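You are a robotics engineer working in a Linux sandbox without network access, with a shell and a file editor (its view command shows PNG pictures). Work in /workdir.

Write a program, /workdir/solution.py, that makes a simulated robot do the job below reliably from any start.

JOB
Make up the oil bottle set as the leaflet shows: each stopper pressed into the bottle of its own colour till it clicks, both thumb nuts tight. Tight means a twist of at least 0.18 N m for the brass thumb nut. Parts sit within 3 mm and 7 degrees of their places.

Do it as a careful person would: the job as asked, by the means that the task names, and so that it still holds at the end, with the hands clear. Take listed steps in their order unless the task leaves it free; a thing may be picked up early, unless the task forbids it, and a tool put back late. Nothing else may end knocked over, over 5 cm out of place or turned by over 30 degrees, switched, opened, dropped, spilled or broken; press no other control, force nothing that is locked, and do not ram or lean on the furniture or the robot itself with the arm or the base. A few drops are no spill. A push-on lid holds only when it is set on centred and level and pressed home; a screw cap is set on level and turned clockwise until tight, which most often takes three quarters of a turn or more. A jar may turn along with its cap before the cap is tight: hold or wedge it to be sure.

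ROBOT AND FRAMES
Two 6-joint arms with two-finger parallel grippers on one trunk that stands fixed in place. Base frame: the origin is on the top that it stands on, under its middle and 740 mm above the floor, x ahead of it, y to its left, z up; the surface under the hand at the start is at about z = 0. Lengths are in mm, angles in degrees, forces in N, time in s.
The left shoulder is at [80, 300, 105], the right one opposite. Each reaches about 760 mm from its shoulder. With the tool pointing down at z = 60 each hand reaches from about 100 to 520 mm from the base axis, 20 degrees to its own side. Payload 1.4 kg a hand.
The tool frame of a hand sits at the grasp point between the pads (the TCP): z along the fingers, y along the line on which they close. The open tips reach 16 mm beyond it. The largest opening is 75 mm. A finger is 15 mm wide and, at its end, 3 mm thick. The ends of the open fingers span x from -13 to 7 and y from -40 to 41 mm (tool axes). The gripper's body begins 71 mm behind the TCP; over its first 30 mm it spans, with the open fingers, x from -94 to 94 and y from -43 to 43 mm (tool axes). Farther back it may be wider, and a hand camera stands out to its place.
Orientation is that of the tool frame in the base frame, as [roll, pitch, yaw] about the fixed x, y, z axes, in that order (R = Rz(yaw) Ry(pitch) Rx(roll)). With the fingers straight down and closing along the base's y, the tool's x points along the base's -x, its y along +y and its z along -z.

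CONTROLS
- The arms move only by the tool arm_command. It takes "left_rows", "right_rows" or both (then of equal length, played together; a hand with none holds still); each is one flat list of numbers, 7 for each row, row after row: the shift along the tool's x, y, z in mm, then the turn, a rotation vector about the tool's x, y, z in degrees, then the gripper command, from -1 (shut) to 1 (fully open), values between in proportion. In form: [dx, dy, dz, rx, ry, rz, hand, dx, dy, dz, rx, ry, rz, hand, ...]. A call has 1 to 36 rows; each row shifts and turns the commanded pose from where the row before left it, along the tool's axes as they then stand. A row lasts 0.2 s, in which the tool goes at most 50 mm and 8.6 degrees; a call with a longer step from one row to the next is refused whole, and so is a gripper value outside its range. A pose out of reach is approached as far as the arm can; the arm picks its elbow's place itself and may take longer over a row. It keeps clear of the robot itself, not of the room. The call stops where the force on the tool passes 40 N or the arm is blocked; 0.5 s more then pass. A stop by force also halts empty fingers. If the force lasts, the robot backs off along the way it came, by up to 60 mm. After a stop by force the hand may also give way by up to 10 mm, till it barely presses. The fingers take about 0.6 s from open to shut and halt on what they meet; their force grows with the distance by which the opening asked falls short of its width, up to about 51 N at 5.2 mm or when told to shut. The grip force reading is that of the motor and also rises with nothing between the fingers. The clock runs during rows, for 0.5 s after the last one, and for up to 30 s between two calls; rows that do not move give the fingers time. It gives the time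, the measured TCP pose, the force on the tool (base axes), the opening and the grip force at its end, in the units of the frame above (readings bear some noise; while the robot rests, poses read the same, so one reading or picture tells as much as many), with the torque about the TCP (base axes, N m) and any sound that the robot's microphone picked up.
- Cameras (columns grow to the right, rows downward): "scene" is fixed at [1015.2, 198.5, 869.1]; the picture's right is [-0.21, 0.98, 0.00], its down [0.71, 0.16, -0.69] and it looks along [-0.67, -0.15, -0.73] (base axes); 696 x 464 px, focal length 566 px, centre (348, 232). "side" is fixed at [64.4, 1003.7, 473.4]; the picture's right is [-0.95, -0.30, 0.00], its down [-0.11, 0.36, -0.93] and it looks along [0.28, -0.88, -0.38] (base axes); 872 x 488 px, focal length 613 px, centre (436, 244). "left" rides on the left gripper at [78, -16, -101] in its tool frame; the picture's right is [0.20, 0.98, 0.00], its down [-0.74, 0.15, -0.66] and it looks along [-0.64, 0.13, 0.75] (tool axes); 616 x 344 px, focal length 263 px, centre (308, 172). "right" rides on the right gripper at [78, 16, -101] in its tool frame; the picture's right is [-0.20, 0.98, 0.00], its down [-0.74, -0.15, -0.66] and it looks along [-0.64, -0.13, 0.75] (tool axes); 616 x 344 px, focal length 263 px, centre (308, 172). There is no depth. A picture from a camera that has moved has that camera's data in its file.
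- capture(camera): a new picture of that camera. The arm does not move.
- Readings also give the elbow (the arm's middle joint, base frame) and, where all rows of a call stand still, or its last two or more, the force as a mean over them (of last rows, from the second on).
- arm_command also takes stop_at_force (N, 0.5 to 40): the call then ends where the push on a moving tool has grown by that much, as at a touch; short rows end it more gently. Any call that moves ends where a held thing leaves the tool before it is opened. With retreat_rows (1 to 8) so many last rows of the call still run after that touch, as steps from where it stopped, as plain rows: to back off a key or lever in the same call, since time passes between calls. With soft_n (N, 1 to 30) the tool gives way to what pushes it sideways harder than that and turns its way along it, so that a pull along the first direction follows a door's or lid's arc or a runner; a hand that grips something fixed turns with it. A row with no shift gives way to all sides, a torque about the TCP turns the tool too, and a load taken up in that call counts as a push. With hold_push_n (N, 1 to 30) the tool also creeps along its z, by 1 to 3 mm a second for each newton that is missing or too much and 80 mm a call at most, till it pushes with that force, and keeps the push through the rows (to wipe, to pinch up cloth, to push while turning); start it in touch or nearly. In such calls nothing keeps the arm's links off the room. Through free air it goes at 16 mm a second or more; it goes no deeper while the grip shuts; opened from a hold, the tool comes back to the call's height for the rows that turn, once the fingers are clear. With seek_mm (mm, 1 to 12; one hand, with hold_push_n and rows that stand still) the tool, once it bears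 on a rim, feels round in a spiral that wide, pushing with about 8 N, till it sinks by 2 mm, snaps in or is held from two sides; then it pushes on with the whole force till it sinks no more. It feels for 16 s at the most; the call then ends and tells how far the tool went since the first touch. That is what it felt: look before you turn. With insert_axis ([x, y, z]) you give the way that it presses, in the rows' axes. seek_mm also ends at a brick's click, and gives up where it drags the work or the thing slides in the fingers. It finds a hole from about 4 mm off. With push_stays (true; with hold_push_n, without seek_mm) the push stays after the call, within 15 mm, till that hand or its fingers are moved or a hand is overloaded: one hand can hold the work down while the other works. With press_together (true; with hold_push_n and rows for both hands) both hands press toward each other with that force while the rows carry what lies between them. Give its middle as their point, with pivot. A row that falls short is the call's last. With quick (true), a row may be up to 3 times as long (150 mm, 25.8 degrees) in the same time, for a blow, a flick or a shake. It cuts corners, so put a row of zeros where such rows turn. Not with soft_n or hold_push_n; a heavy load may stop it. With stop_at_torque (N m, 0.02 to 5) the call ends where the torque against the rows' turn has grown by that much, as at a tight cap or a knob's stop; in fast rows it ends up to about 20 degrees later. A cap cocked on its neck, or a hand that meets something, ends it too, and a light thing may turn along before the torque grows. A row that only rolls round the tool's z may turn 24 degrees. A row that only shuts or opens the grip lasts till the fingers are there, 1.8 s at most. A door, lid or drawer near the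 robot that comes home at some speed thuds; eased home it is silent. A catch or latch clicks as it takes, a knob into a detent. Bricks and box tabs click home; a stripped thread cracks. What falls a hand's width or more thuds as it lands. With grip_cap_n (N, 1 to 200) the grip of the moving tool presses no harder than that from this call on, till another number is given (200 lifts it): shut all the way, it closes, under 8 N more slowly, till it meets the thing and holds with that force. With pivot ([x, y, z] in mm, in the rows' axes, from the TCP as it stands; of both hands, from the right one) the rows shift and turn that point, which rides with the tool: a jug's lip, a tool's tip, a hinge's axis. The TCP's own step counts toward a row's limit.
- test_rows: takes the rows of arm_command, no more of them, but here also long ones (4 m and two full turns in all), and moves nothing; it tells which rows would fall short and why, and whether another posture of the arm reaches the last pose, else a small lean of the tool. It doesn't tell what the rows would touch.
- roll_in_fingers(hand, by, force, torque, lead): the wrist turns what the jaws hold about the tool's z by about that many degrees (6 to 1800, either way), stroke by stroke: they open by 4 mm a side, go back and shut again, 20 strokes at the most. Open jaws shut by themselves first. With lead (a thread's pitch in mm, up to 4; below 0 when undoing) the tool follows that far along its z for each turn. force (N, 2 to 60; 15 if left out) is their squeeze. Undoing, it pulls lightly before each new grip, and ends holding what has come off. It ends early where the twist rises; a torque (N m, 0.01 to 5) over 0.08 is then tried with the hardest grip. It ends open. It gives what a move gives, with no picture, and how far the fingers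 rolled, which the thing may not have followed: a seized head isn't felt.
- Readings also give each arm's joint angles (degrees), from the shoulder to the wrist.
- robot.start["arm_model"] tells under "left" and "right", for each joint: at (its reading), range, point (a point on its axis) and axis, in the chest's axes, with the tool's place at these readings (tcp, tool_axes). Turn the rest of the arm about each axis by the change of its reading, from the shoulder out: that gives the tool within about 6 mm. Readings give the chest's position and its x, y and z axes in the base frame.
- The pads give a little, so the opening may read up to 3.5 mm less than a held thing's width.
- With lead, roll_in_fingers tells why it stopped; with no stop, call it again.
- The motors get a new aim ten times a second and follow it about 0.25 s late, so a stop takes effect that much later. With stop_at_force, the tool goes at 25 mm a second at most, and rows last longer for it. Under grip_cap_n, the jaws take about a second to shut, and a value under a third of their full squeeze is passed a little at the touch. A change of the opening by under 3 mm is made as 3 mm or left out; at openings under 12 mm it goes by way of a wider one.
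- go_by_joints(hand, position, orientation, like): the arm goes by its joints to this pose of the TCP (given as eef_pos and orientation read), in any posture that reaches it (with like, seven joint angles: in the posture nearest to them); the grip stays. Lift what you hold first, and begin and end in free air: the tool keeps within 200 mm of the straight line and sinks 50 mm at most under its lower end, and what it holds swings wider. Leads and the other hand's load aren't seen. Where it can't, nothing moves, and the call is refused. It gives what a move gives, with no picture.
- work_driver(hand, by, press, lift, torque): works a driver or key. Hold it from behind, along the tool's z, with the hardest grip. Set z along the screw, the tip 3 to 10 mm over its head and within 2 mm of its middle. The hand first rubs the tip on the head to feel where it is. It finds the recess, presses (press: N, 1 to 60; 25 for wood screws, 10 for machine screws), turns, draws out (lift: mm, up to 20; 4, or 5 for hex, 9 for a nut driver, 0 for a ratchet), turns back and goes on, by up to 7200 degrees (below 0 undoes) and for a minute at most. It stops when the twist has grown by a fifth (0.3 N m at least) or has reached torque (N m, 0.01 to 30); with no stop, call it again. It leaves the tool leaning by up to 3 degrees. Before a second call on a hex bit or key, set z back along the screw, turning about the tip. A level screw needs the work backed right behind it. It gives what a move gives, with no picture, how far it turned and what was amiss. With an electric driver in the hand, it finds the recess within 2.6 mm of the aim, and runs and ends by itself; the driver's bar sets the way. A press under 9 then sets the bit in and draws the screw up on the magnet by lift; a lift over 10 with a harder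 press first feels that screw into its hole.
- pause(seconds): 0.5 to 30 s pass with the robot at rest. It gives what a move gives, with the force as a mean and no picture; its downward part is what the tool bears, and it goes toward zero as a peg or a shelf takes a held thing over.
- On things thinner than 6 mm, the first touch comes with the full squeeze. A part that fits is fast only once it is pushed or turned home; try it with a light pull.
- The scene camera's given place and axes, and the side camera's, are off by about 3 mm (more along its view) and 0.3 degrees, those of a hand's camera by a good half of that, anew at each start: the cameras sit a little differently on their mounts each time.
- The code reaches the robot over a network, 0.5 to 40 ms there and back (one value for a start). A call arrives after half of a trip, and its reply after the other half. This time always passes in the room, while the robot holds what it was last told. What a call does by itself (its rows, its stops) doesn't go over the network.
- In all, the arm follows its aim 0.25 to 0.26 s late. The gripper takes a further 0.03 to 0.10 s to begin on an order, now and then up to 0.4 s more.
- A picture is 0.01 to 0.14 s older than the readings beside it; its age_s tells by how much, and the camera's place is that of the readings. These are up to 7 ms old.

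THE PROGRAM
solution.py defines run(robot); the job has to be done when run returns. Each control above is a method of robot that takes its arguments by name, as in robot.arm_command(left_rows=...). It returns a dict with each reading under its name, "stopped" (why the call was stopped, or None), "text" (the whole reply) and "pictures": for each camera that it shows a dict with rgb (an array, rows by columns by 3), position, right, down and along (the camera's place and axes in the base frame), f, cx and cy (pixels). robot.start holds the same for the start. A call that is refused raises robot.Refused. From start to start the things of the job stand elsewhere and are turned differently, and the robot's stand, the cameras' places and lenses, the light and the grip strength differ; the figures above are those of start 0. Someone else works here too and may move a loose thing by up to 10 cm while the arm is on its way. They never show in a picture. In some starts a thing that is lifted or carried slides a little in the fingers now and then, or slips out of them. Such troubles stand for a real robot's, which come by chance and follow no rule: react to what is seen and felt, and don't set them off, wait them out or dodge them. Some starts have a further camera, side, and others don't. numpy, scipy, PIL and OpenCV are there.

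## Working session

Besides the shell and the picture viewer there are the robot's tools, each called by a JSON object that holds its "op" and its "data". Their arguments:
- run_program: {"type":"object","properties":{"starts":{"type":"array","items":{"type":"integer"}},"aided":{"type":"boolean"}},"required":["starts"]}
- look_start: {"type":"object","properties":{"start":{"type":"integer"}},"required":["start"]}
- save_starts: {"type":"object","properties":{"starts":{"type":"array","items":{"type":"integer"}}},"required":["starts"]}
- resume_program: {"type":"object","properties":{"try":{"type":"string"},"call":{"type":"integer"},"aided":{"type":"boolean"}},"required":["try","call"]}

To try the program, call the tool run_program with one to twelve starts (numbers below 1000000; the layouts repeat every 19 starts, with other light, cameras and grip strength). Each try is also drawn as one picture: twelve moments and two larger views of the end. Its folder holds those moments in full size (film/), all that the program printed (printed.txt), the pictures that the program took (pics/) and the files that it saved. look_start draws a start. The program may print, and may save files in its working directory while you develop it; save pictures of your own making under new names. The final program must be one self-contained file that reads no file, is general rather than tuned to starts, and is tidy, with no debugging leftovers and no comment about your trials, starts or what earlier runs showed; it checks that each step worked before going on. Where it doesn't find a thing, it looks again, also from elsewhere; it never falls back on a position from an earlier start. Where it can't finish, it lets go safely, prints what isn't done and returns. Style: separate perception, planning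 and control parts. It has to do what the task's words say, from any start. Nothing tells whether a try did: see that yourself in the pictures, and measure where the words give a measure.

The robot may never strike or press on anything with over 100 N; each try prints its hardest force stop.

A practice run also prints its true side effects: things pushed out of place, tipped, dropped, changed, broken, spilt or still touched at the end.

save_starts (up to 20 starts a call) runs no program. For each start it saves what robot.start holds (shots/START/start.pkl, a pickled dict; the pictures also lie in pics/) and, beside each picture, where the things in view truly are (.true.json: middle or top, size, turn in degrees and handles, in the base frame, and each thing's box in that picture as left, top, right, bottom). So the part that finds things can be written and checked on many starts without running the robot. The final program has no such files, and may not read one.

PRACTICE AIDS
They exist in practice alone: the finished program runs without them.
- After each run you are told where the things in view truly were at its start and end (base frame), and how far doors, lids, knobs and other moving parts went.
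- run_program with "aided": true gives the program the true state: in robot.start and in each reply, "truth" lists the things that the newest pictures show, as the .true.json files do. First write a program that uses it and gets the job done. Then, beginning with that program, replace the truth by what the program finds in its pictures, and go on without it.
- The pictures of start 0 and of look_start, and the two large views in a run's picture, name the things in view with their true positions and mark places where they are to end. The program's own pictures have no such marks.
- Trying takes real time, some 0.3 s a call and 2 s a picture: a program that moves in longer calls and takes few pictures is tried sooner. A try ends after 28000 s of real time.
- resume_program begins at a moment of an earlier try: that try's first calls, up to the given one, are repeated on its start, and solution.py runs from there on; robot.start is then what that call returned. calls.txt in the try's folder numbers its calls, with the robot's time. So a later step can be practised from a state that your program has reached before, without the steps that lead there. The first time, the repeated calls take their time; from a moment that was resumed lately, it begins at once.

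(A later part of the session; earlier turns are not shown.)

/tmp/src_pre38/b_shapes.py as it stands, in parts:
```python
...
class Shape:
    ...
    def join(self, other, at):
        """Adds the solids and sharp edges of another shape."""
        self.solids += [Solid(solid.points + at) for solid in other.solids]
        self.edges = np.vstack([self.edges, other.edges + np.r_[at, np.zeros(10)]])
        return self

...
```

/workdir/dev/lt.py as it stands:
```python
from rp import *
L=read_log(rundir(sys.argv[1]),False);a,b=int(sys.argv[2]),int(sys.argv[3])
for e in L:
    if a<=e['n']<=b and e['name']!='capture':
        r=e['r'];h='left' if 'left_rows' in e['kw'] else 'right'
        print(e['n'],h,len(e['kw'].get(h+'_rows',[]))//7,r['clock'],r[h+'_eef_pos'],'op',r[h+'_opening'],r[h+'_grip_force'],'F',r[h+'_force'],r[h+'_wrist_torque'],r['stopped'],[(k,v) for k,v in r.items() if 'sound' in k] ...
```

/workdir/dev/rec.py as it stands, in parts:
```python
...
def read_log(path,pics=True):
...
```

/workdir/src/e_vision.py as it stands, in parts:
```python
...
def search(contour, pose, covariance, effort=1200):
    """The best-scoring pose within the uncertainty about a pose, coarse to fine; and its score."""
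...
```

```bash
cd /workdir; cat /tmp/ab.txt; for s in 33 34; do echo $s; grep -h "twist\|== fasten nut\|SETBACK" runs/038_start$s/say.txt | cut -d' ' -f4- | sed 's/np.float64//g; s/ *twist//' | head -75 | cut -c1-90; done
```

```text
 => mean 0.79 max 1.11 z 0.56 worst [2.7 2.8 4.1 5.9] bot 0.87 col 0.57 div 0.60 han 0.74 nut 1.08 sto 0.98
   survey [11.1, 5.4, 7.8, 4.5, 2.9, 4.7, 6.9, 6.0] mean 3.57
order=1 => mean 0.76 max 1.07 z 0.57 worst [2.6 2.8 3.4 6. ] bot 0.87 col 0.57 div 0.60 han 0.72 nut 0.95 sto 0.93
   survey [11.1, 5.4, 7.8, 4.5, 2.9, 4.7, 6.9, 6.0] mean 3.57
held=0.02 => mean 0.74 max 1.05 z 0.57 worst [2.3 2.5 2.8 6.4] bot 0.90 col 0.58 div 0.59 han 0.75 nut 0.85 sto 0.78
   survey [11.1, 5.4, 7.8, 4.5, 2.9, 4.7, 6.9, 6.0] mean 3.57
held=0.02,order=1 => mean 0.72 max 1.03 z 0.52 worst [2.5 2.6 2.6 3. ] bot 0.77 col 0.59 div 0.58 han 0.75 nut 0.85 sto 0.87
   survey [11.1, 5.4, 7.8, 4.5, 2.9, 4.7, 6.9, 6.0] mean 3.57
held=0.02,order=1,all=0.006 => mean 0.75 max 1.03 z 0.58 worst [2.1 2.4 2.7 6.3] bot 0.90 col 0.57 div 0.58 han 0.70 nut 0.89 sto 0.84
   survey [11.7, 4.6, 7.3, 4.2, 3.7, 4.8, 6.8, 5.9] mean 3.44
33
== fasten nut left 8.7 125.00000000000001
 2.5 T 0.10 0.10 0.05 ((-93.0, 205.0), -87.0) [0.6 0.6 1.1] []
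 5.0 T 0.12 0.13 0.10 ((-95.0, 205.0), -87.0) [-1.3 1.2 0.0] []
 7.5 T 0.17 0.17 0.12 ((-98.0, 205.0), -87.0) [-0.1 -1.2 2.8] []
 9.0 T 0.12 0.12 0.15 ((-99.0, 205.0), -87.0) [-0.3 -0.6 2.1] []
 10.5 T 0.18 0.13 0.10 ((-101.0, 205.0), -87.0) [-0.5 1.0 -0.5] []
 13.0 T 0.17 0.20 0.11 ((-103.0, 205.0), -87.0) [-0.6 0.5 0.9] []
 15.5 T 0.17 0.20 0.15 ((-105.0, 205.0), -87.0) [-0.5 -1.0 2.6] []
 17.0 T 0.16 0.17 0.18 ((-106.0, 205.0), -87.0) [-0.9 0.1 1.1] []
 18.5 T 0.18 0.20 0.20 ((-108.0, 205.0), -87.0) [-0.3 -1.8 3.5] []
 20.0 T 0.22 0.20 0.17 ((-109.0, 205.0), -87.0) [-0.4 -0.6 1.1] []
 21.5 T 0.20 0.21 0.16 ((-110.0, 205.0), -87.0) [-0.4 0.5 2.2] []
 23.0 T 0.23 0.23 0.23 ((-111.0, 205.0), -87.0) [-0.8 -0.4 1.2] []
 24.5 T 0.26 0.22 0.17 ((-112.0, 205.0), -87.0) [-0.6 0.1 0.7] []
 26.0 T 0.25 0.27 0.19 ((-113.0, 205.0), -87.0) [0.1 -0.6 1.7] []
 27.5 T 0.29 0.24 0.20 ((-113.0, 205.0), -87.0) [-0.9 0.8 0.1] []
 29.0 T 0.26 0.27 0.13 ((-114.0, 205.0), -88.0) [-0.4 0.1 0.5] []
 30.5 T 0.25 0.23 0.20 ((-114.0, 205.0), -88.0) [-1.3 0.3 -0.2] []
 32.0 T 0.24 0.24 0.20 ((-115.0, 205.0), -88.0) [-0.3 -0.8 0.8] []
 33.5 T 0.29 0.26 0.16 ((-116.0, 205.0), -88.0) [0.2 -1.3 0.9] []
 35.0 T 0.25 0.26 0.16 ((-116.0, 205.0), -88.0) [-0.3 0.4 0.1] []
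 36.5 T 0.20 0.22 0.14 ((-117.0, 205.0), -88.0) [0.7 -0.3 0.7] []
 38.0 T 0.19 0.21 0.13 ((-117.0, 205.0), -88.0) [1.0 -1.1 0.7] []
 39.5 T 0.28 0.21 0.10 ((-118.0, 205.0), -88.0) [-0.5 0.7 0.0] []
 42.0 T 0.14 0.09 0.09 ((-118.0, 205.0), -88.0) [0.1 0.8 0.9] []
 44.5 T 0.22 0.10 0.11 ((-118.0, 205.0), -88.0) [0.7 -1.5 0.6] []
 47.0 T 0.20 0.08 0.04 ((-118.0, 205.0), -88.0) [0.4 1.2 -0.5] []
 49.5 T 0.08 0.16 -0.03 ((-118.0, 205.0), -88.0) [0.9 -0.5 1.5] []
 52.0 T 0.00 -0.01 -0.04 ((-118.0, 205.0), -88.0) [1.0 -0.5 1.1] []
 54.5 T -0.04 0.01 0.01 ((-118.0, 205.0), -88.0) [1.1 -0.3 -0.6] []
 57.0 T 0.20 0.14 0.14 ((-118.0, 205.0), -88.0) [1.2 -1.7 2.4] []
 58.5 T 0.16 0.16 0.12 ((-118.0, 205.0), -88.0) [0.8 0.0 1.5] []
 60.0 T 0.29 0.24 0.17 ((-118.0, 205.0), -88.0) [0.4 -1.6 0.8] []
 61.5 T 0.29 0.24 0.18 ((-119.0, 205.0), -88.0) [0.4 -1.0 -0.5] []
 63.0 T 0.29 0.23 0.23 ((-120.0, 205.0), -88.0) [-0.4 -0.9 -0.7] []
 64.5 T 0.30 0.26 0.21 ((-121.0, 205.0), -88.0) [1.3 -1.3 1.2] []
 66.0 T 0.27 0.27 0.25 ((-122.0, 205.0), -89.0) [-0.5 -1.1 0.7] []
 67.5 T 0.28 0.22 0.23 ((-123.0, 205.0), -90.0) [1.1 -2.0 0.9] []
 69.0 T 0.31 0.30 0.19 ((-125.0, 205.0), -90.0) [-1.0 0.4 1.0] []
 70.5 T 0.32 0.28 0.32 ((-126.0, 205.0), -90.0) [-1.3 -0.5 0.6] []
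 72.0 T 0.35 0.26 0.24 ((-127.0, 205.0), -91.0) [2.0 -0.9 2.5] []
 73.5 T 0.33 0.29 0.30 ((-128.0, 205.0), -92.0) [1.1 -1.1 1.5] []
 75.0 T 0.36 0.30 0.25 ((-130.0, 205.0), -92.0) [-0.4 -0.6 1.8] []
 76.5 T 0.34 0.30 0.28 ((-131.0, 205.0), -93.0) [1.1 -1.4 1.3] []
 78.0 T 0.36 0.33 0.31 ((-132.0, 205.0), -94.0) [-0.1 -0.8 1.2] []
 79.5 T 0.34 0.31 0.26 ((-134.0, 205.0), -94.0) [1.1 -1.9 1.6] []
 81.0 T 0.46 0.26 0.26 ((-135.0, 205.0), -95.0) [-0.2 -0.4 1.1] []
 82.5 T 0.34 0.30 0.31 ((-136.0, 205.0), -95.0) [-1.1 0.3 -0.5] []
 84.0 T 0.40 0.35 0.28 ((-138.0, 205.0), -96.0) [0.1 -0.1 1.1] []
 85.5 T 0.36 0.31 0.28 ((-139.0, 205.0), -96.0) [0.4 0.5 1.3] []
 87.0 T 0.32 0.35 0.25 ((-141.0, 205.0), -97.0) [1.0 -1.0 0.8] []
 88.5 T 0.34 0.33 0.35 ((-142.0, 205.0), -97.0) [1.0 -0.2 1.2] []
 90.0 T 0.42 0.36 0.34 ((-143.0, 205.0), -98.0) [1.3 0.4 0.6] []
 91.5 T 0.40 0.39 0.34 ((-145.0, 205.0), -99.0) [-0.6 -0.2 0.2] []
 93.0 T 0.37 0.31 0.35 ((-146.0, 205.0), -99.0) [0.6 -0.9 1.5] []
 94.5 T 0.42 0.32 0.24 ((-148.0, 205.0), -100.0) [1.3 0.4 1.8] []
 96.0 T 0.37 0.28 0.29 ((-149.0, 205.0), -100.0) [0.6 -0.4 1.7] []
 97.5 T 0.32 0.32 0.31 ((-151.0, 205.0), -101.0) [1.5 -0.6 0.6] []
 99.0 T 0.36 0.32 0.23 ((-152.0, 205.0), -102.0) [3.0 -1.9 3.8] []
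 100.5 T 0.36 0.35 0.38 ((-154.0, 205.0), -102.0) [1.7 -1.1 2.0] []
 102.0 T 0.28 0.33 0.43 ((-155.0, 205.0), -103.0) [-0.2 1.4 0.4] []
 103.5 T 0.39 0.30 0.46 ((-157.0, 205.0), -103.0) [-0.4 1.0 0.1] []
 106.0 T 0.33 0.34 0.33 ((-159.0, 205.0), -105.0) [1.6 -0.6 1.2] []
 107.5 T 0.30 0.29 0.35 ((-161.0, 205.0), -106.0) [1.2 -0.3 0.3] []
 109.0 T 0.32 0.26 0.28 ((-163.0, 205.0), -107.0) [1.3 -0.7 1.7] []
 110.5 T 0.34 0.29 0.36 ((-164.0, 205.0), -108.0) [0.4 -0.1 0.3] []
 112.0 T 0.48 0.37 0.32 ((-166.0, 205.0), -109.0) [0.9 -0.9 0.2] []
 113.5 T 0.42 0.40 0.33 ((-167.0, 205.0), -109.0) [-0.5 0.9 0.6] []
 115.0 T 0.32 0.32 0.30 ((-169.0, 205.0), -110.0) [2.0 -0.4 1.4] []
 116.5 T 0.34 0.34 0.29 ((-170.0, 205.0), -111.0) [0.0 0.0 0.1] []
 118.0 T 0.49 0.37 0.34 ((-172.0, 205.0), -112.0) [0.4 -0.4 0.4] []
 119.5 T 0.37 0.28 0.31 ((-174.0, 205.0), -113.0) [0.5 1.1 0.7] []
 121.0 T 0.35 0.34 0.33 ((-175.0, 205.0), -113.0) [1.5 0.6 0.5] []
 122.5 T 0.37 0.33 0.37 ((-176.0, 205.0), -114.0) [1.8 -0.2 2.6] []
SETBACK the nut isn't in the fingers
34
== fasten nut right 9.1 119.99999999999999
 2.5 T -0.11 -0.09 -0.04 ((-113.0, 205.0), 170.0) [-0.1 0.3 0.7] []
 5.0 T -0.01 0.18 0.01 ((-114.0, 205.0), 170.0) [1.2 -0.4 3.6] []
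 7.5 T 0.10 0.14 0.04 ((-115.0, 205.0), 170.0) [0.1 0.5 1.6] []
 10.0 T 0.05 0.12 0.07 ((-117.0, 205.0), 170.0) [-0.7 -1.0 0.4] []
 12.5 T 0.15 0.05 0.05 ((-119.0, 205.0), 170.0) [-1.9 -0.9 0.3] []
 15.0 T 0.17 0.08 0.13 ((-121.0, 205.0), 170.0) [-0.4 -0.9 0.5] []
 16.5 T 0.14 0.18 0.14 ((-122.0, 205.0), 170.0) [0.1 -1.2 0.3] []
 18.0 T 0.18 0.17 0.07 ((-124.0, 205.0), 170.0) [-0.1 -0.7 0.6] []
 20.5 T 0.19 0.17 0.16 ((-126.0, 205.0), 170.0) [0.1 -1.0 1.2] []
 22.0 T 0.26 0.28 0.15 ((-127.0, 205.0), 170.0) [-0.9 -0.7 0.6] []
 23.5 T 0.26 0.20 0.20 ((-128.0, 205.0), 170.0) [0.9 -1.2 1.9] []
 25.0 T 0.24 0.20 0.20 ((-130.0, 205.0), 170.0) [0.4 -0.2 2.1] []
 26.5 T 0.23 0.25 0.21 ((-131.0, 205.0), 170.0) [0.8 -0.3 2.7] []
 28.0 T 0.28 0.24 0.24 ((-132.0, 205.0), 170.0) [-0.2 0.1 1.6] []
 29.5 T 0.31 0.27 0.20 ((-134.0, 205.0), 170.0) [0.4 0.0 2.5] []
 31.0 T 0.33 0.26 0.23 ((-135.0, 205.0), 170.0) [-0.1 -0.7 1.6] []
 32.5 T 0.27 0.28 0.24 ((-137.0, 205.0), 169.0) [0.7 -2.0 0.6] []
 34.0 T 0.32 0.29 0.22 ((-138.0, 205.0), 169.0) [-0.9 -1.6 0.8] []
 35.5 T 0.36 0.30 0.25 ((-139.0, 205.0), 169.0) [1.2 -1.7 0.4] []
 37.0 T 0.34 0.28 0.20 ((-141.0, 205.0), 168.0) [0.2 -0.6 0.6] []
 38.5 T 0.41 0.36 0.26 ((-142.0, 205.0), 168.0) [-0.1 -2.2 1.0] []
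 40.0 T 0.27 0.27 0.28 ((-144.0, 205.0), 168.0) [-0.3 -0.9 -0.6] []
 41.5 T 0.28 0.23 0.27 ((-145.0, 205.0), 167.0) [-0.2 -1.6 -0.9] []
 43.0 T 0.33 0.30 0.33 ((-146.0, 205.0), 167.0) [0.1 -2.0 0.1] []
 44.5 T 0.39 0.31 0.34 ((-148.0, 205.0), 167.0) [0.4 -1.7 1.9] []
 46.0 T 0.36 0.27 0.30 ((-149.0, 205.0), 166.0) [-0.5 -1.0 2.7] []
 47.5 T 0.33 0.32 0.26 ((-151.0, 205.0), 166.0) [0.8 -0.7 1.7] []
 49.0 T 0.36 0.35 0.28 ((-152.0, 205.0), 166.0) [-0.9 -0.7 1.1] []
 50.5 T 0.44 0.32 0.28 ((-153.0, 205.0), 165.0) [1.0 -0.3 3.0] []
 52.0 T 0.36 0.31 0.32 ((-155.0, 205.0), 165.0) [-1.0 -0.7 0.7] []
 53.5 T 0.38 0.35 0.30 ((-156.0, 205.0), 165.0) [-0.5 -0.8 2.6] []
 55.0 T 0.36 0.37 0.27 ((-158.0, 205.0), 164.0) [-1.0 -1.7 0.2] []
 56.5 T 0.32 0.36 0.31 ((-159.0, 205.0), 164.0) [-0.9 -0.5 1.4] []
 58.0 T 0.40 0.33 0.23 ((-160.0, 205.0), 163.0) [-1.7 0.5 0.9] []
 59.5 T 0.41 0.37 0.30 ((-162.0, 205.0), 163.0) [-0.7 0.2 2.7] []
 61.0 T 0.39 0.36 0.30 ((-163.0, 205.0), 163.0) [-0.5 -0.6 3.0] []
 62.5 T 0.42 0.38 0.29 ((-165.0, 205.0), 162.0) [-0.8 0.4 2.8] []
 64.0 T 0.47 0.41 0.31 ((-166.0, 205.0), 162.0) [-1.3 -0.2 2.8] []
 65.5 T 0.48 0.40 0.24 ((-168.0, 205.0), 161.0) [-1.4 0.5 4.4] []
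 67.0 T 0.48 0.38 0.37 ((-169.0, 205.0), 161.0) [-1.5 -1.6 1.0] []
 68.5 T 0.47 0.39 0.35 ((-170.0, 205.0), 161.0) [-0.5 -0.4 3.0] []
 70.0 T 0.49 0.42 0.31 ((-172.0, 205.0), 161.0) [-0.9 -1.1 1.2] []
 71.5 T 0.44 0.45 0.34 ((-173.0, 205.0), 160.0) [-1.4 0.0 1.5] []
 73.0 T 0.44 0.39 0.32 ((-175.0, 205.0), 160.0) [-1.1 0.8 2.8] []
 74.5 T 0.50 0.44 0.41 ((-176.0, 205.0), 160.0) [-0.7 -1.0 0.8] []
 76.0 T 0.49 0.40 0.30 ((-178.0, 205.0), 159.0) [-0.3 0.8 3.7] []
 77.5 T 0.41 0.34 0.35 ((-179.0, 205.0), 159.0) [-0.4 0.0 2.9] []
 79.0 T 0.44 0.39 0.33 ((180.0, 205.0), 158.0) [-1.2 -0.8 3.4] []
 80.5 T 0.51 0.44 0.36 ((178.0, 205.0), 157.0) [-1.3 -0.6 3.5] []
 82.0 T 0.47 0.36 0.33 ((177.0, 205.0), 157.0) [-0.4 0.0 1.7] []
 83.5 T 0.47 0.42 0.34 ((175.0, 205.0), 156.0) [-2.7 -1.2 2.7] []
 85.0 T 0.48 0.41 0.35 ((174.0, 205.0), 156.0) [-0.9 0.2 2.6] []
 86.5 T 0.41 0.36 0.27 ((173.0, 205.0), 155.0) [-1.5 1.1 4.6] []
 88.0 T 0.44 0.37 0.32 ((171.0, 205.0), 154.0) [-1.6 0.7 3.4] []
 89.5 T 0.52 0.41 0.27 ((169.0, 205.0), 154.0) [-2.2 1.7 3.5] []
 91.0 T 0.40 0.37 0.38 ((168.0, 205.0), 153.0) [-1.8 -1.2 1.2] []
 92.5 T 0.49 0.38 0.13 ((166.0, 205.0), 153.0) [-1.0 1.7 4.5] []
 94.0 T 0.18 0.10 0.08 ((164.0, 205.0), 153.0) [-2.1 0.8 4.8] []
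 96.5 T 0.17 0.17 0.11 ((161.0, 205.0), 153.0) [-2.3 0.7 2.8] []
 99.0 T 0.16 0.14 0.10 ((158.0, 205.0), 152.0) [-1.2 1.0 2.1] []
 101.5 T 0.09 0.17 0.04 ((155.0, 205.0), 152.0) [-2.4 1.4 3.1] []
 104.0 T 0.16 0.17 0.08 ((152.0, 205.0), 152.0) [-2.1 -0.2 1.3] []
 106.5 T 0.10 0.12 0.06 ((150.0, 205.0), 152.0) [-1.7 0.3 2.0] []
 109.0 T 0.17 0.14 0.01 ((147.0, 205.0), 152.0) [-1.8 0.7 2.6] []
 111.5 T 0.16 0.15 0.14 ((145.0, 205.0), 152.0) [-3.1 -0.5 0.2] []
 113.0 T 0.11 0.11 0.13 ((143.0, 205.0), 152.0) [-0.5 0.5 2.7] []
 114.5 T 0.40 0.25 0.25 ((142.0, 205.0), 152.0) [-2.2 0.1 1.5] []
 116.0 T 0.35 0.40 0.22 ((141.0, 205.0), 151.0) [-2.7 -0.8 1.8] []
 117.5 T 0.32 0.31 0.30 ((140.0, 205.0), 150.0) [-1.5 0.2 3.7] []
SETBACK the nut isn't where it was
== fasten nut left 18.1 55.0
 2.5 T -0.07 -0.08 -0.09 ((140.0, 205.0), 150.0) [0.5 0.6 1.8] []
 5.0 T -0.04 -0.02 -0.09 ((141.0, 205.0), 150.0) [-0.4 -0.5 2.2] []
 7.5 T 0.22 0.12 -0.01 ((141.0, 205.0), 150.0) [0.1 -2.1 1.2] []
```

```bash
cd /workdir && python - <<'EOF'
import re
for s in (33,34):
    row=[];n=0
    for l in open(f'runs/038_start{s}/say.txt'):
        m=re.search(r'twist ([\d.]+) T (\S+) (\S+) (\S+) \(\((\S+), \S+\), (\S+)\).*\] (\[.*\])',l)
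        if m:
            n+=1
            if n>(75 if s==33 else 72): row.append((float(m[1]),float(m[2]),float(m[3]),float(m[4]),(float(m[5])-float(m[6]))%360,float(m[6]),m[7]))
        elif ('== ' in l or 'SETBACK' in l or 'heard' in l or 'stroke' in l) and row or ('SETBACK' in l or '== fasten' in l or 'heard' in l):
            if row: print('   ',' '.join('%d:%.0f/%.0f@%d,%d'%(r[0],r[2]*100,r[3]*100,r[4],r[5]) for r in row[::4]),set(r[6] for r in row),'max',max(r[1] for r in row));row=[]
            print(s,l.strip()[:120])
EOF
```

```text
33 515 #274 p133 == fasten nut left 8.7 125.00000000000001
33 1598 #708 p163 SETBACK the nut isn't in the fingers
33 1618 #722 p169 == fasten nut left 16.9 59.99999999999999
    7:29/1@297,-115 17:-6/-6@297,-115 26:19/20@298,-116 32:26/17@297,-120 41:4/4@299,-130 {'[]'} max 0.3
33 1890 #825 p176 SETBACK the left hand is too far from its work
33 1964 #860 p192 == fasten nut right 14.9 70.0
33 1972 #866 p196 SETBACK the nut isn't where it was
33 1989 #874 p200 SETBACK no way found to take the next part to its place
33 2008 #884 p206 SETBACK no way found to take the next part to its place
33 2028 #894 p212 SETBACK no way found to take the next part to its place
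33 2048 #904 p218 SETBACK no way found to take the next part to its place
34 560 #308 p150 == fasten nut right 9.1 119.99999999999999
34 1701 #718 p176 SETBACK the nut isn't where it was
34 1721 #732 p182 == fasten nut left 18.1 55.0
    10:34/30@350,150 16:50/45@348,148 24:50/42@347,143 30:46/39@346,140 37:43/39@344,139 43:37/26@344,139 49:26/20@343,139 {'[]'} max 0.62
34 2122 #876 p195   stroke 6.8 [-82.3 -0.4 196.9] [-0.7 -0.5 185.3]
    2:16/20@343,139 8:6/1@343,139 18:15/-4@344,139 28:47/32@344,139 35:48/44@343,135 41:44/41@341,131 47:49/43@340,128 {'[]'} max 0.71
34 2465 #996 p198   stroke 6.9 [-82.3 -0.5 196.6] [-0.7 -0.5 185.3]
    2:44/46@340,127 11:39/36@338,127 18:38/33@338,127 24:7/12@339,126 33:-10/-8@339,126 42:25/16@339,126 49:29/28@339,126 {'[]'} max 0.58
34 2786 #1112 p201   stroke 7.1 [-82.3 -0.5 196.3] [-0.7 -0.5 185.3]
    2:43/31@339,126 8:49/35@338,126 15:40/37@337,126 21:52/44@337,125 {'[]'} max 0.61
34 2972 #1176 p201 SETBACK the left arm was stopped in row 4 (left hand): the held thing left the tool; the commanded pose 
34 2993 #1190 p207 == fasten nut left 15.0 70.0
    2:35/40@336,124 8:31/39@336,124 14:23/14@335,124 22:10/5@335,124 32:-2/-6@335,124 40:36/25@335,124 47:49/40@334,120 54:45/40@334,115 62:53/54@333,111 {'[]'} max 0.68
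34 3462 #1352 p218 SETBACK the nut isn't where it was
34 3483 #1366 p224 == fasten nut left 15.0 70.0
    2:42/43@333,110 10:19/13@324,109 16:18/11@316,109 24:54/44@315,108 31:38/33@315,108 37:29/21@315,108 43:7/-4@315,108 53:-4/-5@314,108 63:16/9@311,108 {'[]'} max 0.66
34 3988 #1528 p234   stroke 7.5 [-82.4 -0.5 197.2] [-0.7 -0.5 185.3]
    2:20/18@308,108 11:8/-2@308,108 21:27/15@308,108 28:66/62@307,107 {'[]'} max 0.62
34 4165 #1588 p235 == nut left 3.8 to caddy [82.0 0.0 203.0] hold [-16.3 -21.3 -73.7 -1.1 4.1 17.8]
34 4247 #1638 p260 == fasten nut left 9.3 115.0
    2:9/2@123,107 12:0/-5@124,107 22:9/0@120,107 31:20/18@114,106 37:20/21@109,106 43:24/20@104,105 49:24/24@100,104 55:29/28@96,103 61:34/28@90,103 67:38/33@86,102 73:36/28@83,99 79:31/34@79,97 85:30/27@77,93 91:37/31@73,90 97:38/36@70,87 103:35/30@67,85 109:38/35@65,81 {'[]'} max 0.5
34 5410 #2044 p287 SETBACK the nut isn't where it was
34 5428 #2058 p293 == fasten nut right 14.8 70.0
    2:36/34@63,79 8:39/34@60,79 14:41/36@59,78 20:31/22@58,78 27:25/20@58,78 35:5/-3@58,78 45:24/20@58,78 51:49/37@57,76 57:16/18@52,74 65:11/0@43,74 {'[]'} max 0.48
34 5944 #2232 p304   stroke 6.9 [82.0 -0.2 197.2] [-0.7 -0.6 185.3]
    2:14/11@41,74 12:-3/0@41,74 22:26/27@41,74 28:52/32@39,73 35:47/39@38,69 41:44/35@37,65 47:51/41@35,62 53:43/39@34,61 59:39/23@34,61 65:20/21@33,61 {'[]'} max 0.62
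34 6387 #2392 p307   stroke 7.1 [81.9 -0.1 196.9] [-0.7 -0.6 185.3]
    2:10/11@31,60 11:15/12@22,60 19:18/14@15,60 25:16/14@8,60 31:16/14@3,60 37:14/19@356,60 43:22/17@350,60 49:22/17@344,60 55:48/45@342,59 63:57/48@342,53 {'[]'} max 0.68
34 6889 #2556 p310 SETBACK the nut isn't where it was
34 6909 #2570 p316 == fasten nut right 15.8 65.0
34 6915 #2575 p320 SETBACK the nut isn't where it was
34 6948 #2597 p331 SETBACK the nut isn't where it was
34 6967 #2609 p338 SETBACK the nut isn't where it was
34 7022 #2643 p354 SETBACK the caddy or the nut can't be found
34 7042 #2655 p361 SETBACK the nut isn't where it was
```

```bash
cd /workdir && grep -n "twist \(2.5\|50.5\|89.5\|99.0\|111.5\|117.5\) " runs/038_start34/say.txt | head -6 | cut -c1-100; ls runs/038_start34/pics | wc -l; ls runs/038_start34/pics | sed -n '400,404p'; cat dev/rec.py | head -40; cat dev/rp.py
```

```text
89:837 #440 p173    twist 2.5 T -0.11 -0.09 -0.04 ((-113.0, 205.0), 170.0) [-0.1 0.3 0.7] []
117:1126 #552 p173    twist 50.5 T 0.44 0.32 0.28 ((-153.0, 205.0), 165.0) [1.0 -0.3 3.0] []
143:1471 #656 p173    twist 89.5 T 0.52 0.41 0.27 ((169.0, 205.0), 154.0) [-2.2 1.7 3.5] []
148:1551 #676 p173    twist 99.0 T 0.16 0.14 0.10 ((158.0, 205.0), 152.0) [-1.2 1.0 2.1] []
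153:1633 #696 p173    twist 111.5 T 0.16 0.15 0.14 ((145.0, 205.0), 152.0) [-3.1 -0.5 0.2] []
157:1691 #712 p173    twist 117.5 T 0.32 0.31 0.30 ((140.0, 205.0), 150.0) [-1.5 0.2 3.7] []
1610
1491_left.png
1495_left.json
1495_left.png
1499_left.json
1499_left.png
import pickle,time,numpy as np,cv2
class Recorder:
    """Wraps the robot and logs every call (dev only)."""
    def __init__(s,robot):
        s._r=robot;s.start=robot.start;s.Refused=robot.Refused;s.n=0;s.f=open('log.pk','wb');s.note=None;s.truth=robot.start.get('truth');s._w('start',{},robot.start)
    def _w(s,name,kw,r):
        r={k:v for k,v in r.items()}
        if r.get('truth'): s.truth=r['truth']
        r['pictures']={k:{**p,'rgb':cv2.imencode('.png',np.asarray(p['rgb']),[cv2.IMWRITE_PNG_COMPRESSION,1])[1]} for k,p in (r.get('pictures') or {}).items()}
        pickle.dump(dict(n=s.n,name=name,kw=kw,r=r,note=s.note() if s.note else None),s.f);s.f.flush()
    def __getattr__(s,name):
        def call(**kw):
            r=getattr(s._r,name)(**kw);s.n+=1;s._w(name,kw,r);return r
        return call
def read_log(path,pics=True):
    out=[]
    with open(path+'/log.pk','rb') as f:
        while True:
            try: e=pickle.load(f)
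            except (EOFError,pickle.UnpicklingError): break
            if pics:
                for p in e['r']['pictures'].values(): p['rgb']=cv2.imdecode(p['rgb'],1)
            out.append(e)
    return out
from dbg import *
from rec import read_log
import glob,dbg
class Fake:
    class Refused(Exception): pass
    def __init__(s,L,n): s.L=L;s.i=n;s.start=L[0]['r'];s.n=n
    def __getattr__(s,name):
        def call(**kw):
            s.i+=1;s.n+=1;e=s.L[s.i];assert e['name']==name,(e['name'],name,s.i);r=dict(e['r'])
            r['pictures']={k:{**p,'rgb':cv2.imdecode(p['rgb'],1)} for k,p in r['pictures'].items()};return r
        return call
def rundir(run): return sorted(glob.glob('/workdir/runs/'+run+'*'))[-1]
def restore(run,step):
    d=rundir(run);L=read_log(d,False);p=glob.glob(f'{d}/state_*_{step}.pkl')[0];n=int(os.path.basename(p).split('_')[1])
    i=[j for j,e in enumerate(L) if e['n']==n];F=Fake(L,i[-1] if i else 0);S['r']=F;k=load_state(p,F)
    os.makedirs('/tmp/rp',exist_ok=True);os.chdir('/tmp/rp');lib.say=lambda *a:print('#%d p%d'%(F.n,k.world.pictures_taken),*[fm(x) for x in a]);return k
def aims(run):
    L=read_log(rundir(run),False);W={h:Arm(Belief(),h,L[0]['r']) for h in SIDES};A={h:W[h].reading.copy() for h in SIDES};out=[]
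    for e in L[1:]:
        if e['name']!='arm_command': continue
        for h in SIDES:
            if h+'_rows' in e['kw']:
                Q=[]
                for r in np.reshape(e['kw'][h+'_rows'],(-1,7)): A[h]=nudged(A[h],np.r_[r[3:6]*RAD,r[:3]]);Q.append(joints_for(SIDES[h],A[h]))
                W[h].read(e['r']);out.append((e['n'],h,np.array(Q),joints_for(SIDES[h],W[h].reading),W[h].force,W[h].torque,e['r']))
                if e['r']['stopped']: A[h]=W[h].reading.copy()
    return out
```

```bash
cd /workdir && python - <<'EOF'
import cv2,numpy as np
ims=[]
for n in (440,552,656,664,676,696,704,712):
    im=cv2.imread(f'runs/038_start34/pics/{n:03d}_right.png')
    c=cv2.resize(im[70:220,200:410],None,fx=2.2,fy=2.2,interpolation=cv2.INTER_CUBIC);cv2.putText(c,str(n),(5,25),0,.8,(0,255,255),2);ims.append(c)
cv2.imwrite('v/a.jpg',np.vstack([np.hstack(ims[:4]),np.hstack(ims[4:])]))
EOF
python dev/lt.py 038_start34 436 715 | awk 'NR%9==0' | cut -c1-130
```

```text
446 right 8 875.3 [305.0, -114.1, 220.3] op 23.2 50.9 F [-0.4, -1.2, 0.1] [0.06, 0.0, 0.14] None [] 
458 right 8 894.5 [304.1, -113.3, 220.8] op 23.2 50.9 F [-0.4, -0.7, 1.8] [0.04, -0.11, 0.08] None [] 
470 right 8 913.7 [303.7, -113.1, 220.6] op 23.2 50.4 F [-0.2, -0.9, 0.5] [0.05, -0.06, 0.17] None [] 
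482 right 8 932.9 [303.4, -112.5, 221.1] op 23.4 50.9 F [-0.1, -1.0, 2.0] [0.01, -0.1, 0.2] None [] 
494 right 8 952.0 [302.6, -112.0, 221.1] op 23.4 50.5 F [1.6, -1.4, 3.2] [-0.06, -0.09, 0.27] None [] 
506 right 8 971.2 [302.2, -111.5, 221.1] op 23.4 51.3 F [1.2, -1.1, 2.4] [-0.02, -0.04, 0.29] None [] 
518 right 8 990.3 [301.5, -111.1, 220.8] op 23.4 51.0 F [-0.5, -1.6, 0.7] [0.02, -0.1, 0.36] None [] 
530 right 8 1009.5 [299.9, -110.3, 221.0] op 23.4 51.1 F [0.8, 0.1, 2.6] [-0.11, -0.08, 0.3] None [] 
542 right 8 1028.7 [299.6, -110.3, 221.0] op 23.4 50.6 F [-0.4, -0.9, 1.9] [-0.02, -0.06, 0.32] None [] 
554 right 8 1047.8 [298.4, -109.1, 220.8] op 23.4 51.1 F [-0.4, 0.2, 2.1] [-0.13, -0.09, 0.31] None [] 
566 right 8 1067.0 [297.3, -108.2, 220.8] op 23.4 51.0 F [-0.7, -2.1, 1.0] [-0.07, -0.13, 0.36] None [] 
578 right 8 1086.2 [297.0, -107.9, 220.6] op 23.4 50.6 F [-0.2, 0.4, 3.1] [-0.13, -0.01, 0.36] None [] 
590 right 8 1105.4 [295.5, -106.2, 220.5] op 23.4 50.9 F [-1.1, -0.3, 2.1] [-0.14, -0.08, 0.4] None [] 
602 right 8 1124.6 [295.5, -106.1, 220.2] op 23.6 50.8 F [-0.7, -1.6, 2.2] [-0.13, -0.1, 0.42] None [] 
614 right 8 1143.7 [295.0, -105.5, 220.1] op 23.6 50.9 F [-0.9, -1.8, 1.4] [-0.12, -0.11, 0.44] None [] 
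626 right 8 1162.9 [294.3, -104.8, 219.8] op 23.6 50.9 F [-0.4, -0.2, 3.1] [-0.15, 0.03, 0.39] None [] 
638 right 8 1182.0 [293.3, -103.9, 219.2] op 23.6 51.2 F [-1.5, -1.4, 2.1] [-0.02, -0.03, 0.42] None [] 
650 right 8 1201.2 [292.6, -103.1, 218.9] op 23.6 50.8 F [-2.1, -0.7, 3.5] [0.03, -0.06, 0.37] None [] 
662 right 8 1220.5 [291.8, -102.0, 218.5] op 23.6 50.8 F [-1.6, 0.4, 1.3] [0.06, -0.02, 0.38] None [] 
674 right 8 1239.6 [292.7, -101.8, 218.1] op 23.4 50.7 F [-2.6, 0.5, 2.3] [0.03, -0.04, 0.14] None [] 
686 right 8 1258.8 [293.3, -101.4, 217.2] op 23.4 51.1 F [-2.1, 0.4, 2.3] [0.1, -0.07, 0.12] None [] 
698 right 8 1278.0 [294.0, -101.2, 216.7] op 23.4 51.6 F [-3.4, -1.2, -0.7] [0.17, -0.02, 0.11] None [] 
710 right 8 1297.2 [292.8, -99.7, 216.6] op 23.4 50.5 F [-2.3, 0.1, 2.2] [0.15, -0.03, 0.31] None [] [ WARN:0@0.020] global loadsave.cpp:275 findDecoder imread_('runs/038_start34/pics/552_right.png'): can't open/read file: check file path/integrity
Traceback (most recent call last):
  File "<stdin>", line 5, in <module>
TypeError: 'NoneType' object is not subscriptable
```

View /workdir/v/a.jpg

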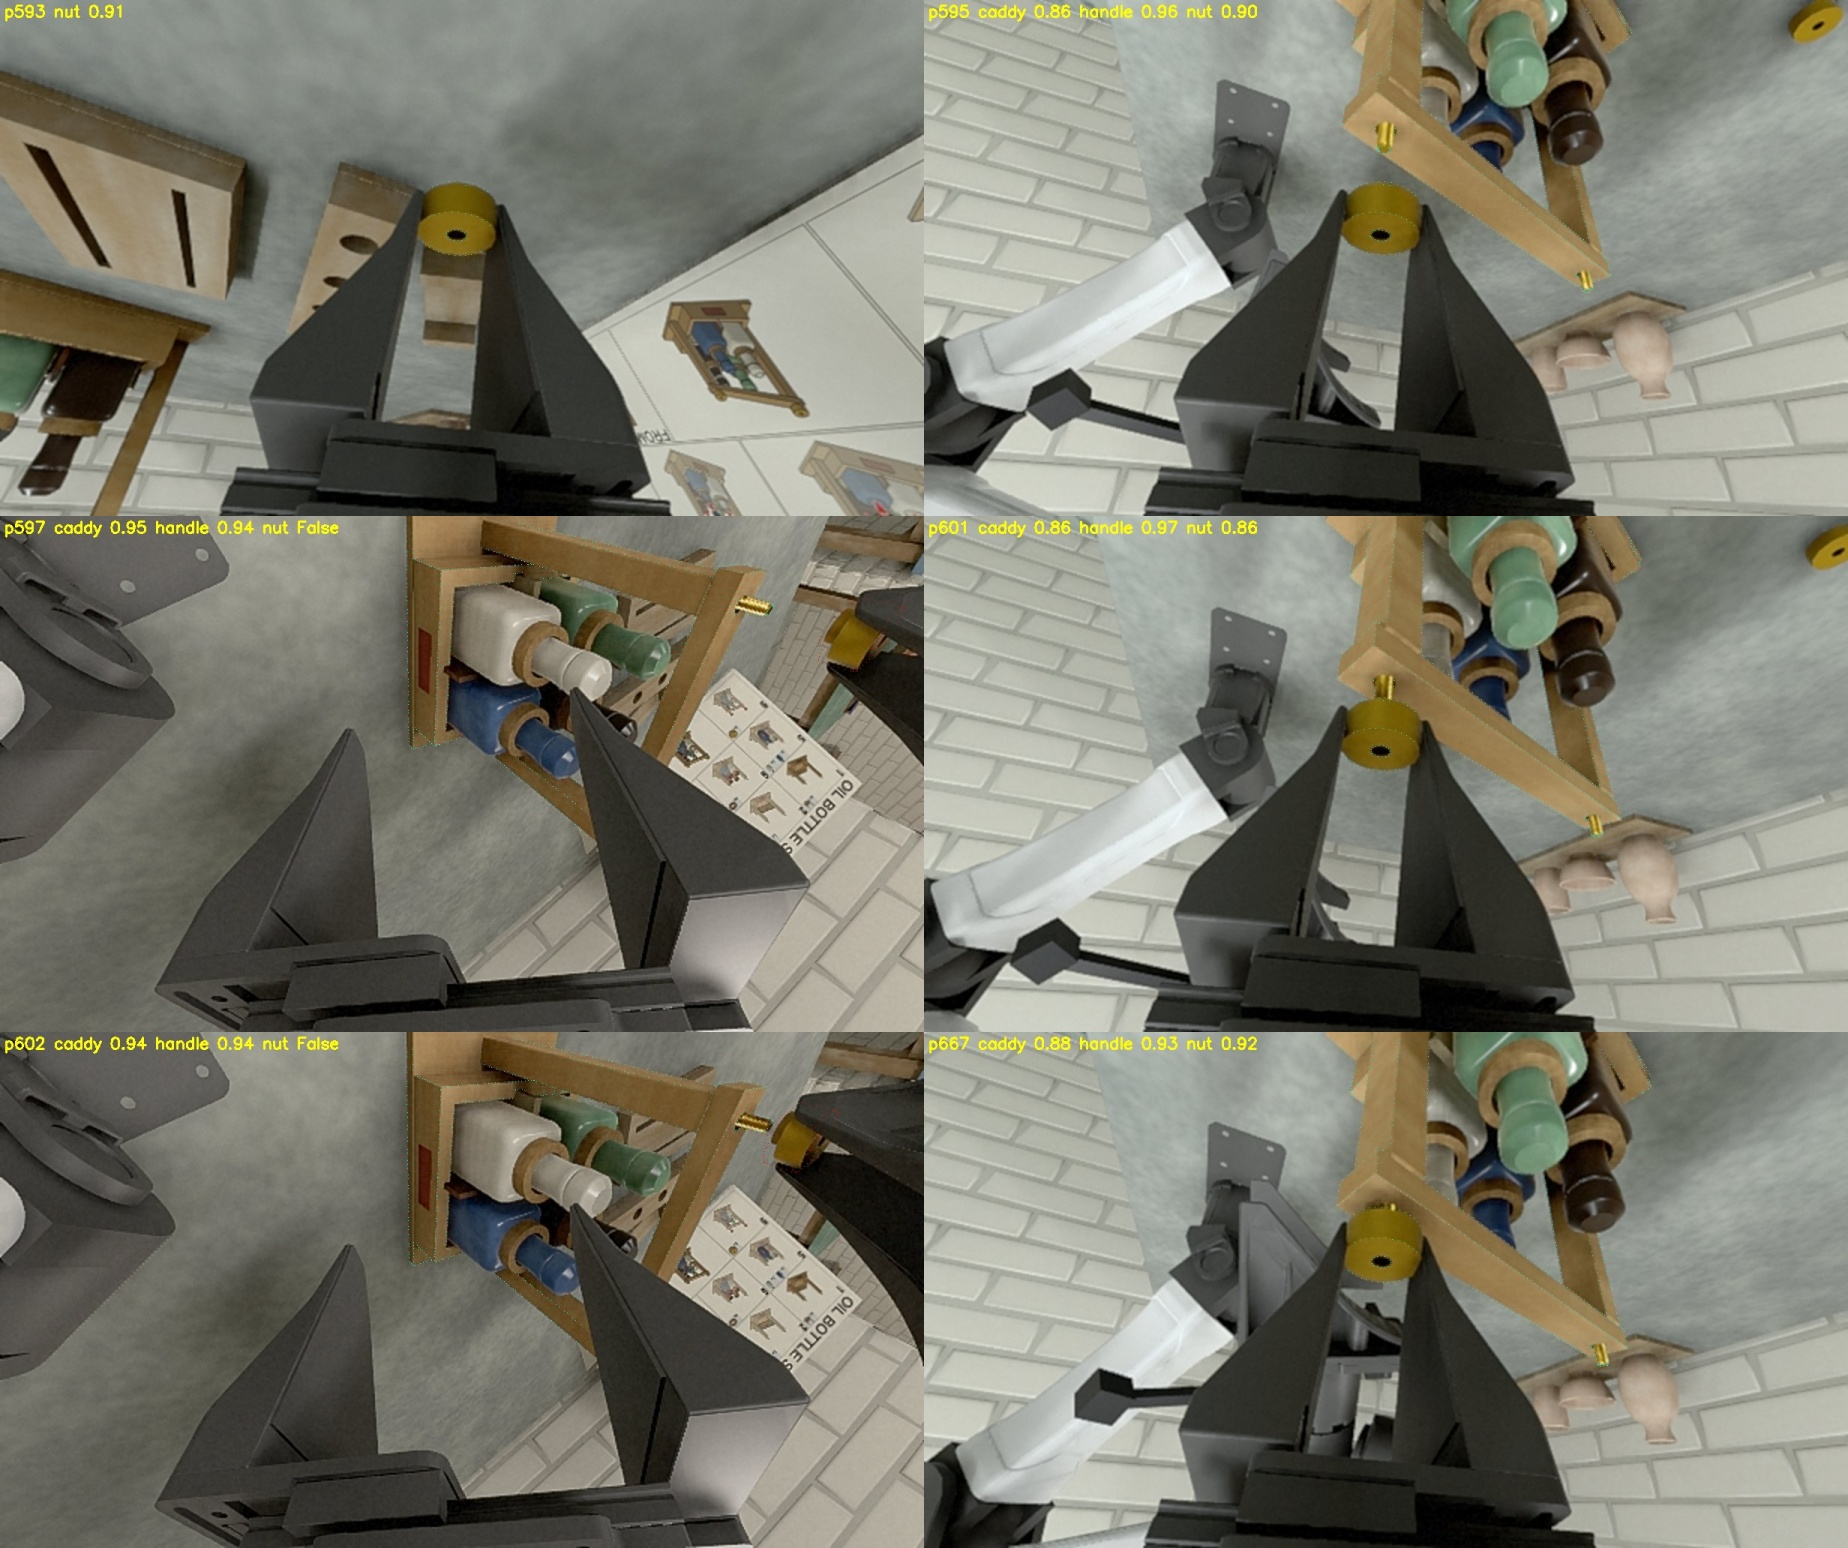

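```bash
cd /workdir && python - <<'EOF'
import sys; sys.path.insert(0,'dev')
import cv2,numpy as np
from rec import read_log
L={e['n']:e for e in read_log('runs/038_start34',False)}
ims=[]
for n in (440,552,656,664,676,696,704,712):
    im=cv2.imdecode(L[n]['r']['pictures']['right']['rgb'],1)[...,::-1]
    c=cv2.resize(im[60:210,200:410],None,fx=2.2,fy=2.2,interpolation=cv2.INTER_CUBIC);cv2.putText(c,str(n),(5,25),0,.8,(0,255,255),2);ims.append(c)
    print(n,[(t['name'][:9],t['centre'],t['yaw'],t['tilt']) for t in L[n]['r']['truth'] if t['name'] in('oak caddy','oak handle') or 'nut' in t['name'] and t['centre'][2]>100])
cv2.imwrite('v/a.jpg',np.vstack([np.hstack(ims[:4]),np.hstack(ims[4:])]))
print([t for t in L[712]['r']['truth'] if 'nut' in t['name']][0])
EOF
```

```text
440 [('oak caddy', [229.0, -97.0, 105.0], 170.0, 0), ('oak handl', [230.0, -97.0, 191.0], -10.0, 0), ('brass thu', [310.0, -111.0, 205.0], -113.0, 0)]
552 [('oak caddy', [226.0, -90.0, 105.0], 165.0, 0), ('oak handl', [227.0, -90.0, 191.0], -14.0, 0), ('brass thu', [306.0, -111.0, 205.0], -153.0, 0)]
656 [('oak caddy', [225.0, -71.0, 105.0], 154.0, 0), ('oak handl', [225.0, -72.0, 191.0], -26.0, 0), ('brass thu', [298.0, -108.0, 205.0], 169.0, 0)]
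664 [('oak caddy', [225.0, -70.0, 105.0], 153.0, 0), ('oak handl', [225.0, -70.0, 191.0], -27.0, 0), ('brass thu', [298.0, -107.0, 205.0], 166.0, 0)]
676 [('oak caddy', [225.0, -70.0, 105.0], 152.0, 0), ('oak handl', [226.0, -70.0, 191.0], -28.0, 0), ('brass thu', [298.0, -108.0, 205.0], 158.0, 0)]
696 [('oak caddy', [226.0, -70.0, 105.0], 152.0, 0), ('oak handl', [227.0, -70.0, 191.0], -28.0, 0), ('brass thu', [299.0, -108.0, 205.0], 145.0, 0)]
704 [('oak caddy', [226.0, -70.0, 105.0], 152.0, 0), ('oak handl', [227.0, -70.0, 191.0], -28.0, 0), ('brass thu', [299.0, -108.0, 205.0], 142.0, 0)]
712 [('oak caddy', [226.0, -66.0, 105.0], 150.0, 0), ('oak handl', [227.0, -66.0, 191.0], -30.0, 0), ('brass thu', [297.0, -107.0, 205.0], 140.0, 0)]
{'name': 'brass thumb nut', 'centre': [297.0, -107.0, 205.0], 'size': [26.0, 26.0, 16.0], 'yaw': 140.0, 'tilt': 0, 'foot_top_z': [197.0, 213.0]}
```

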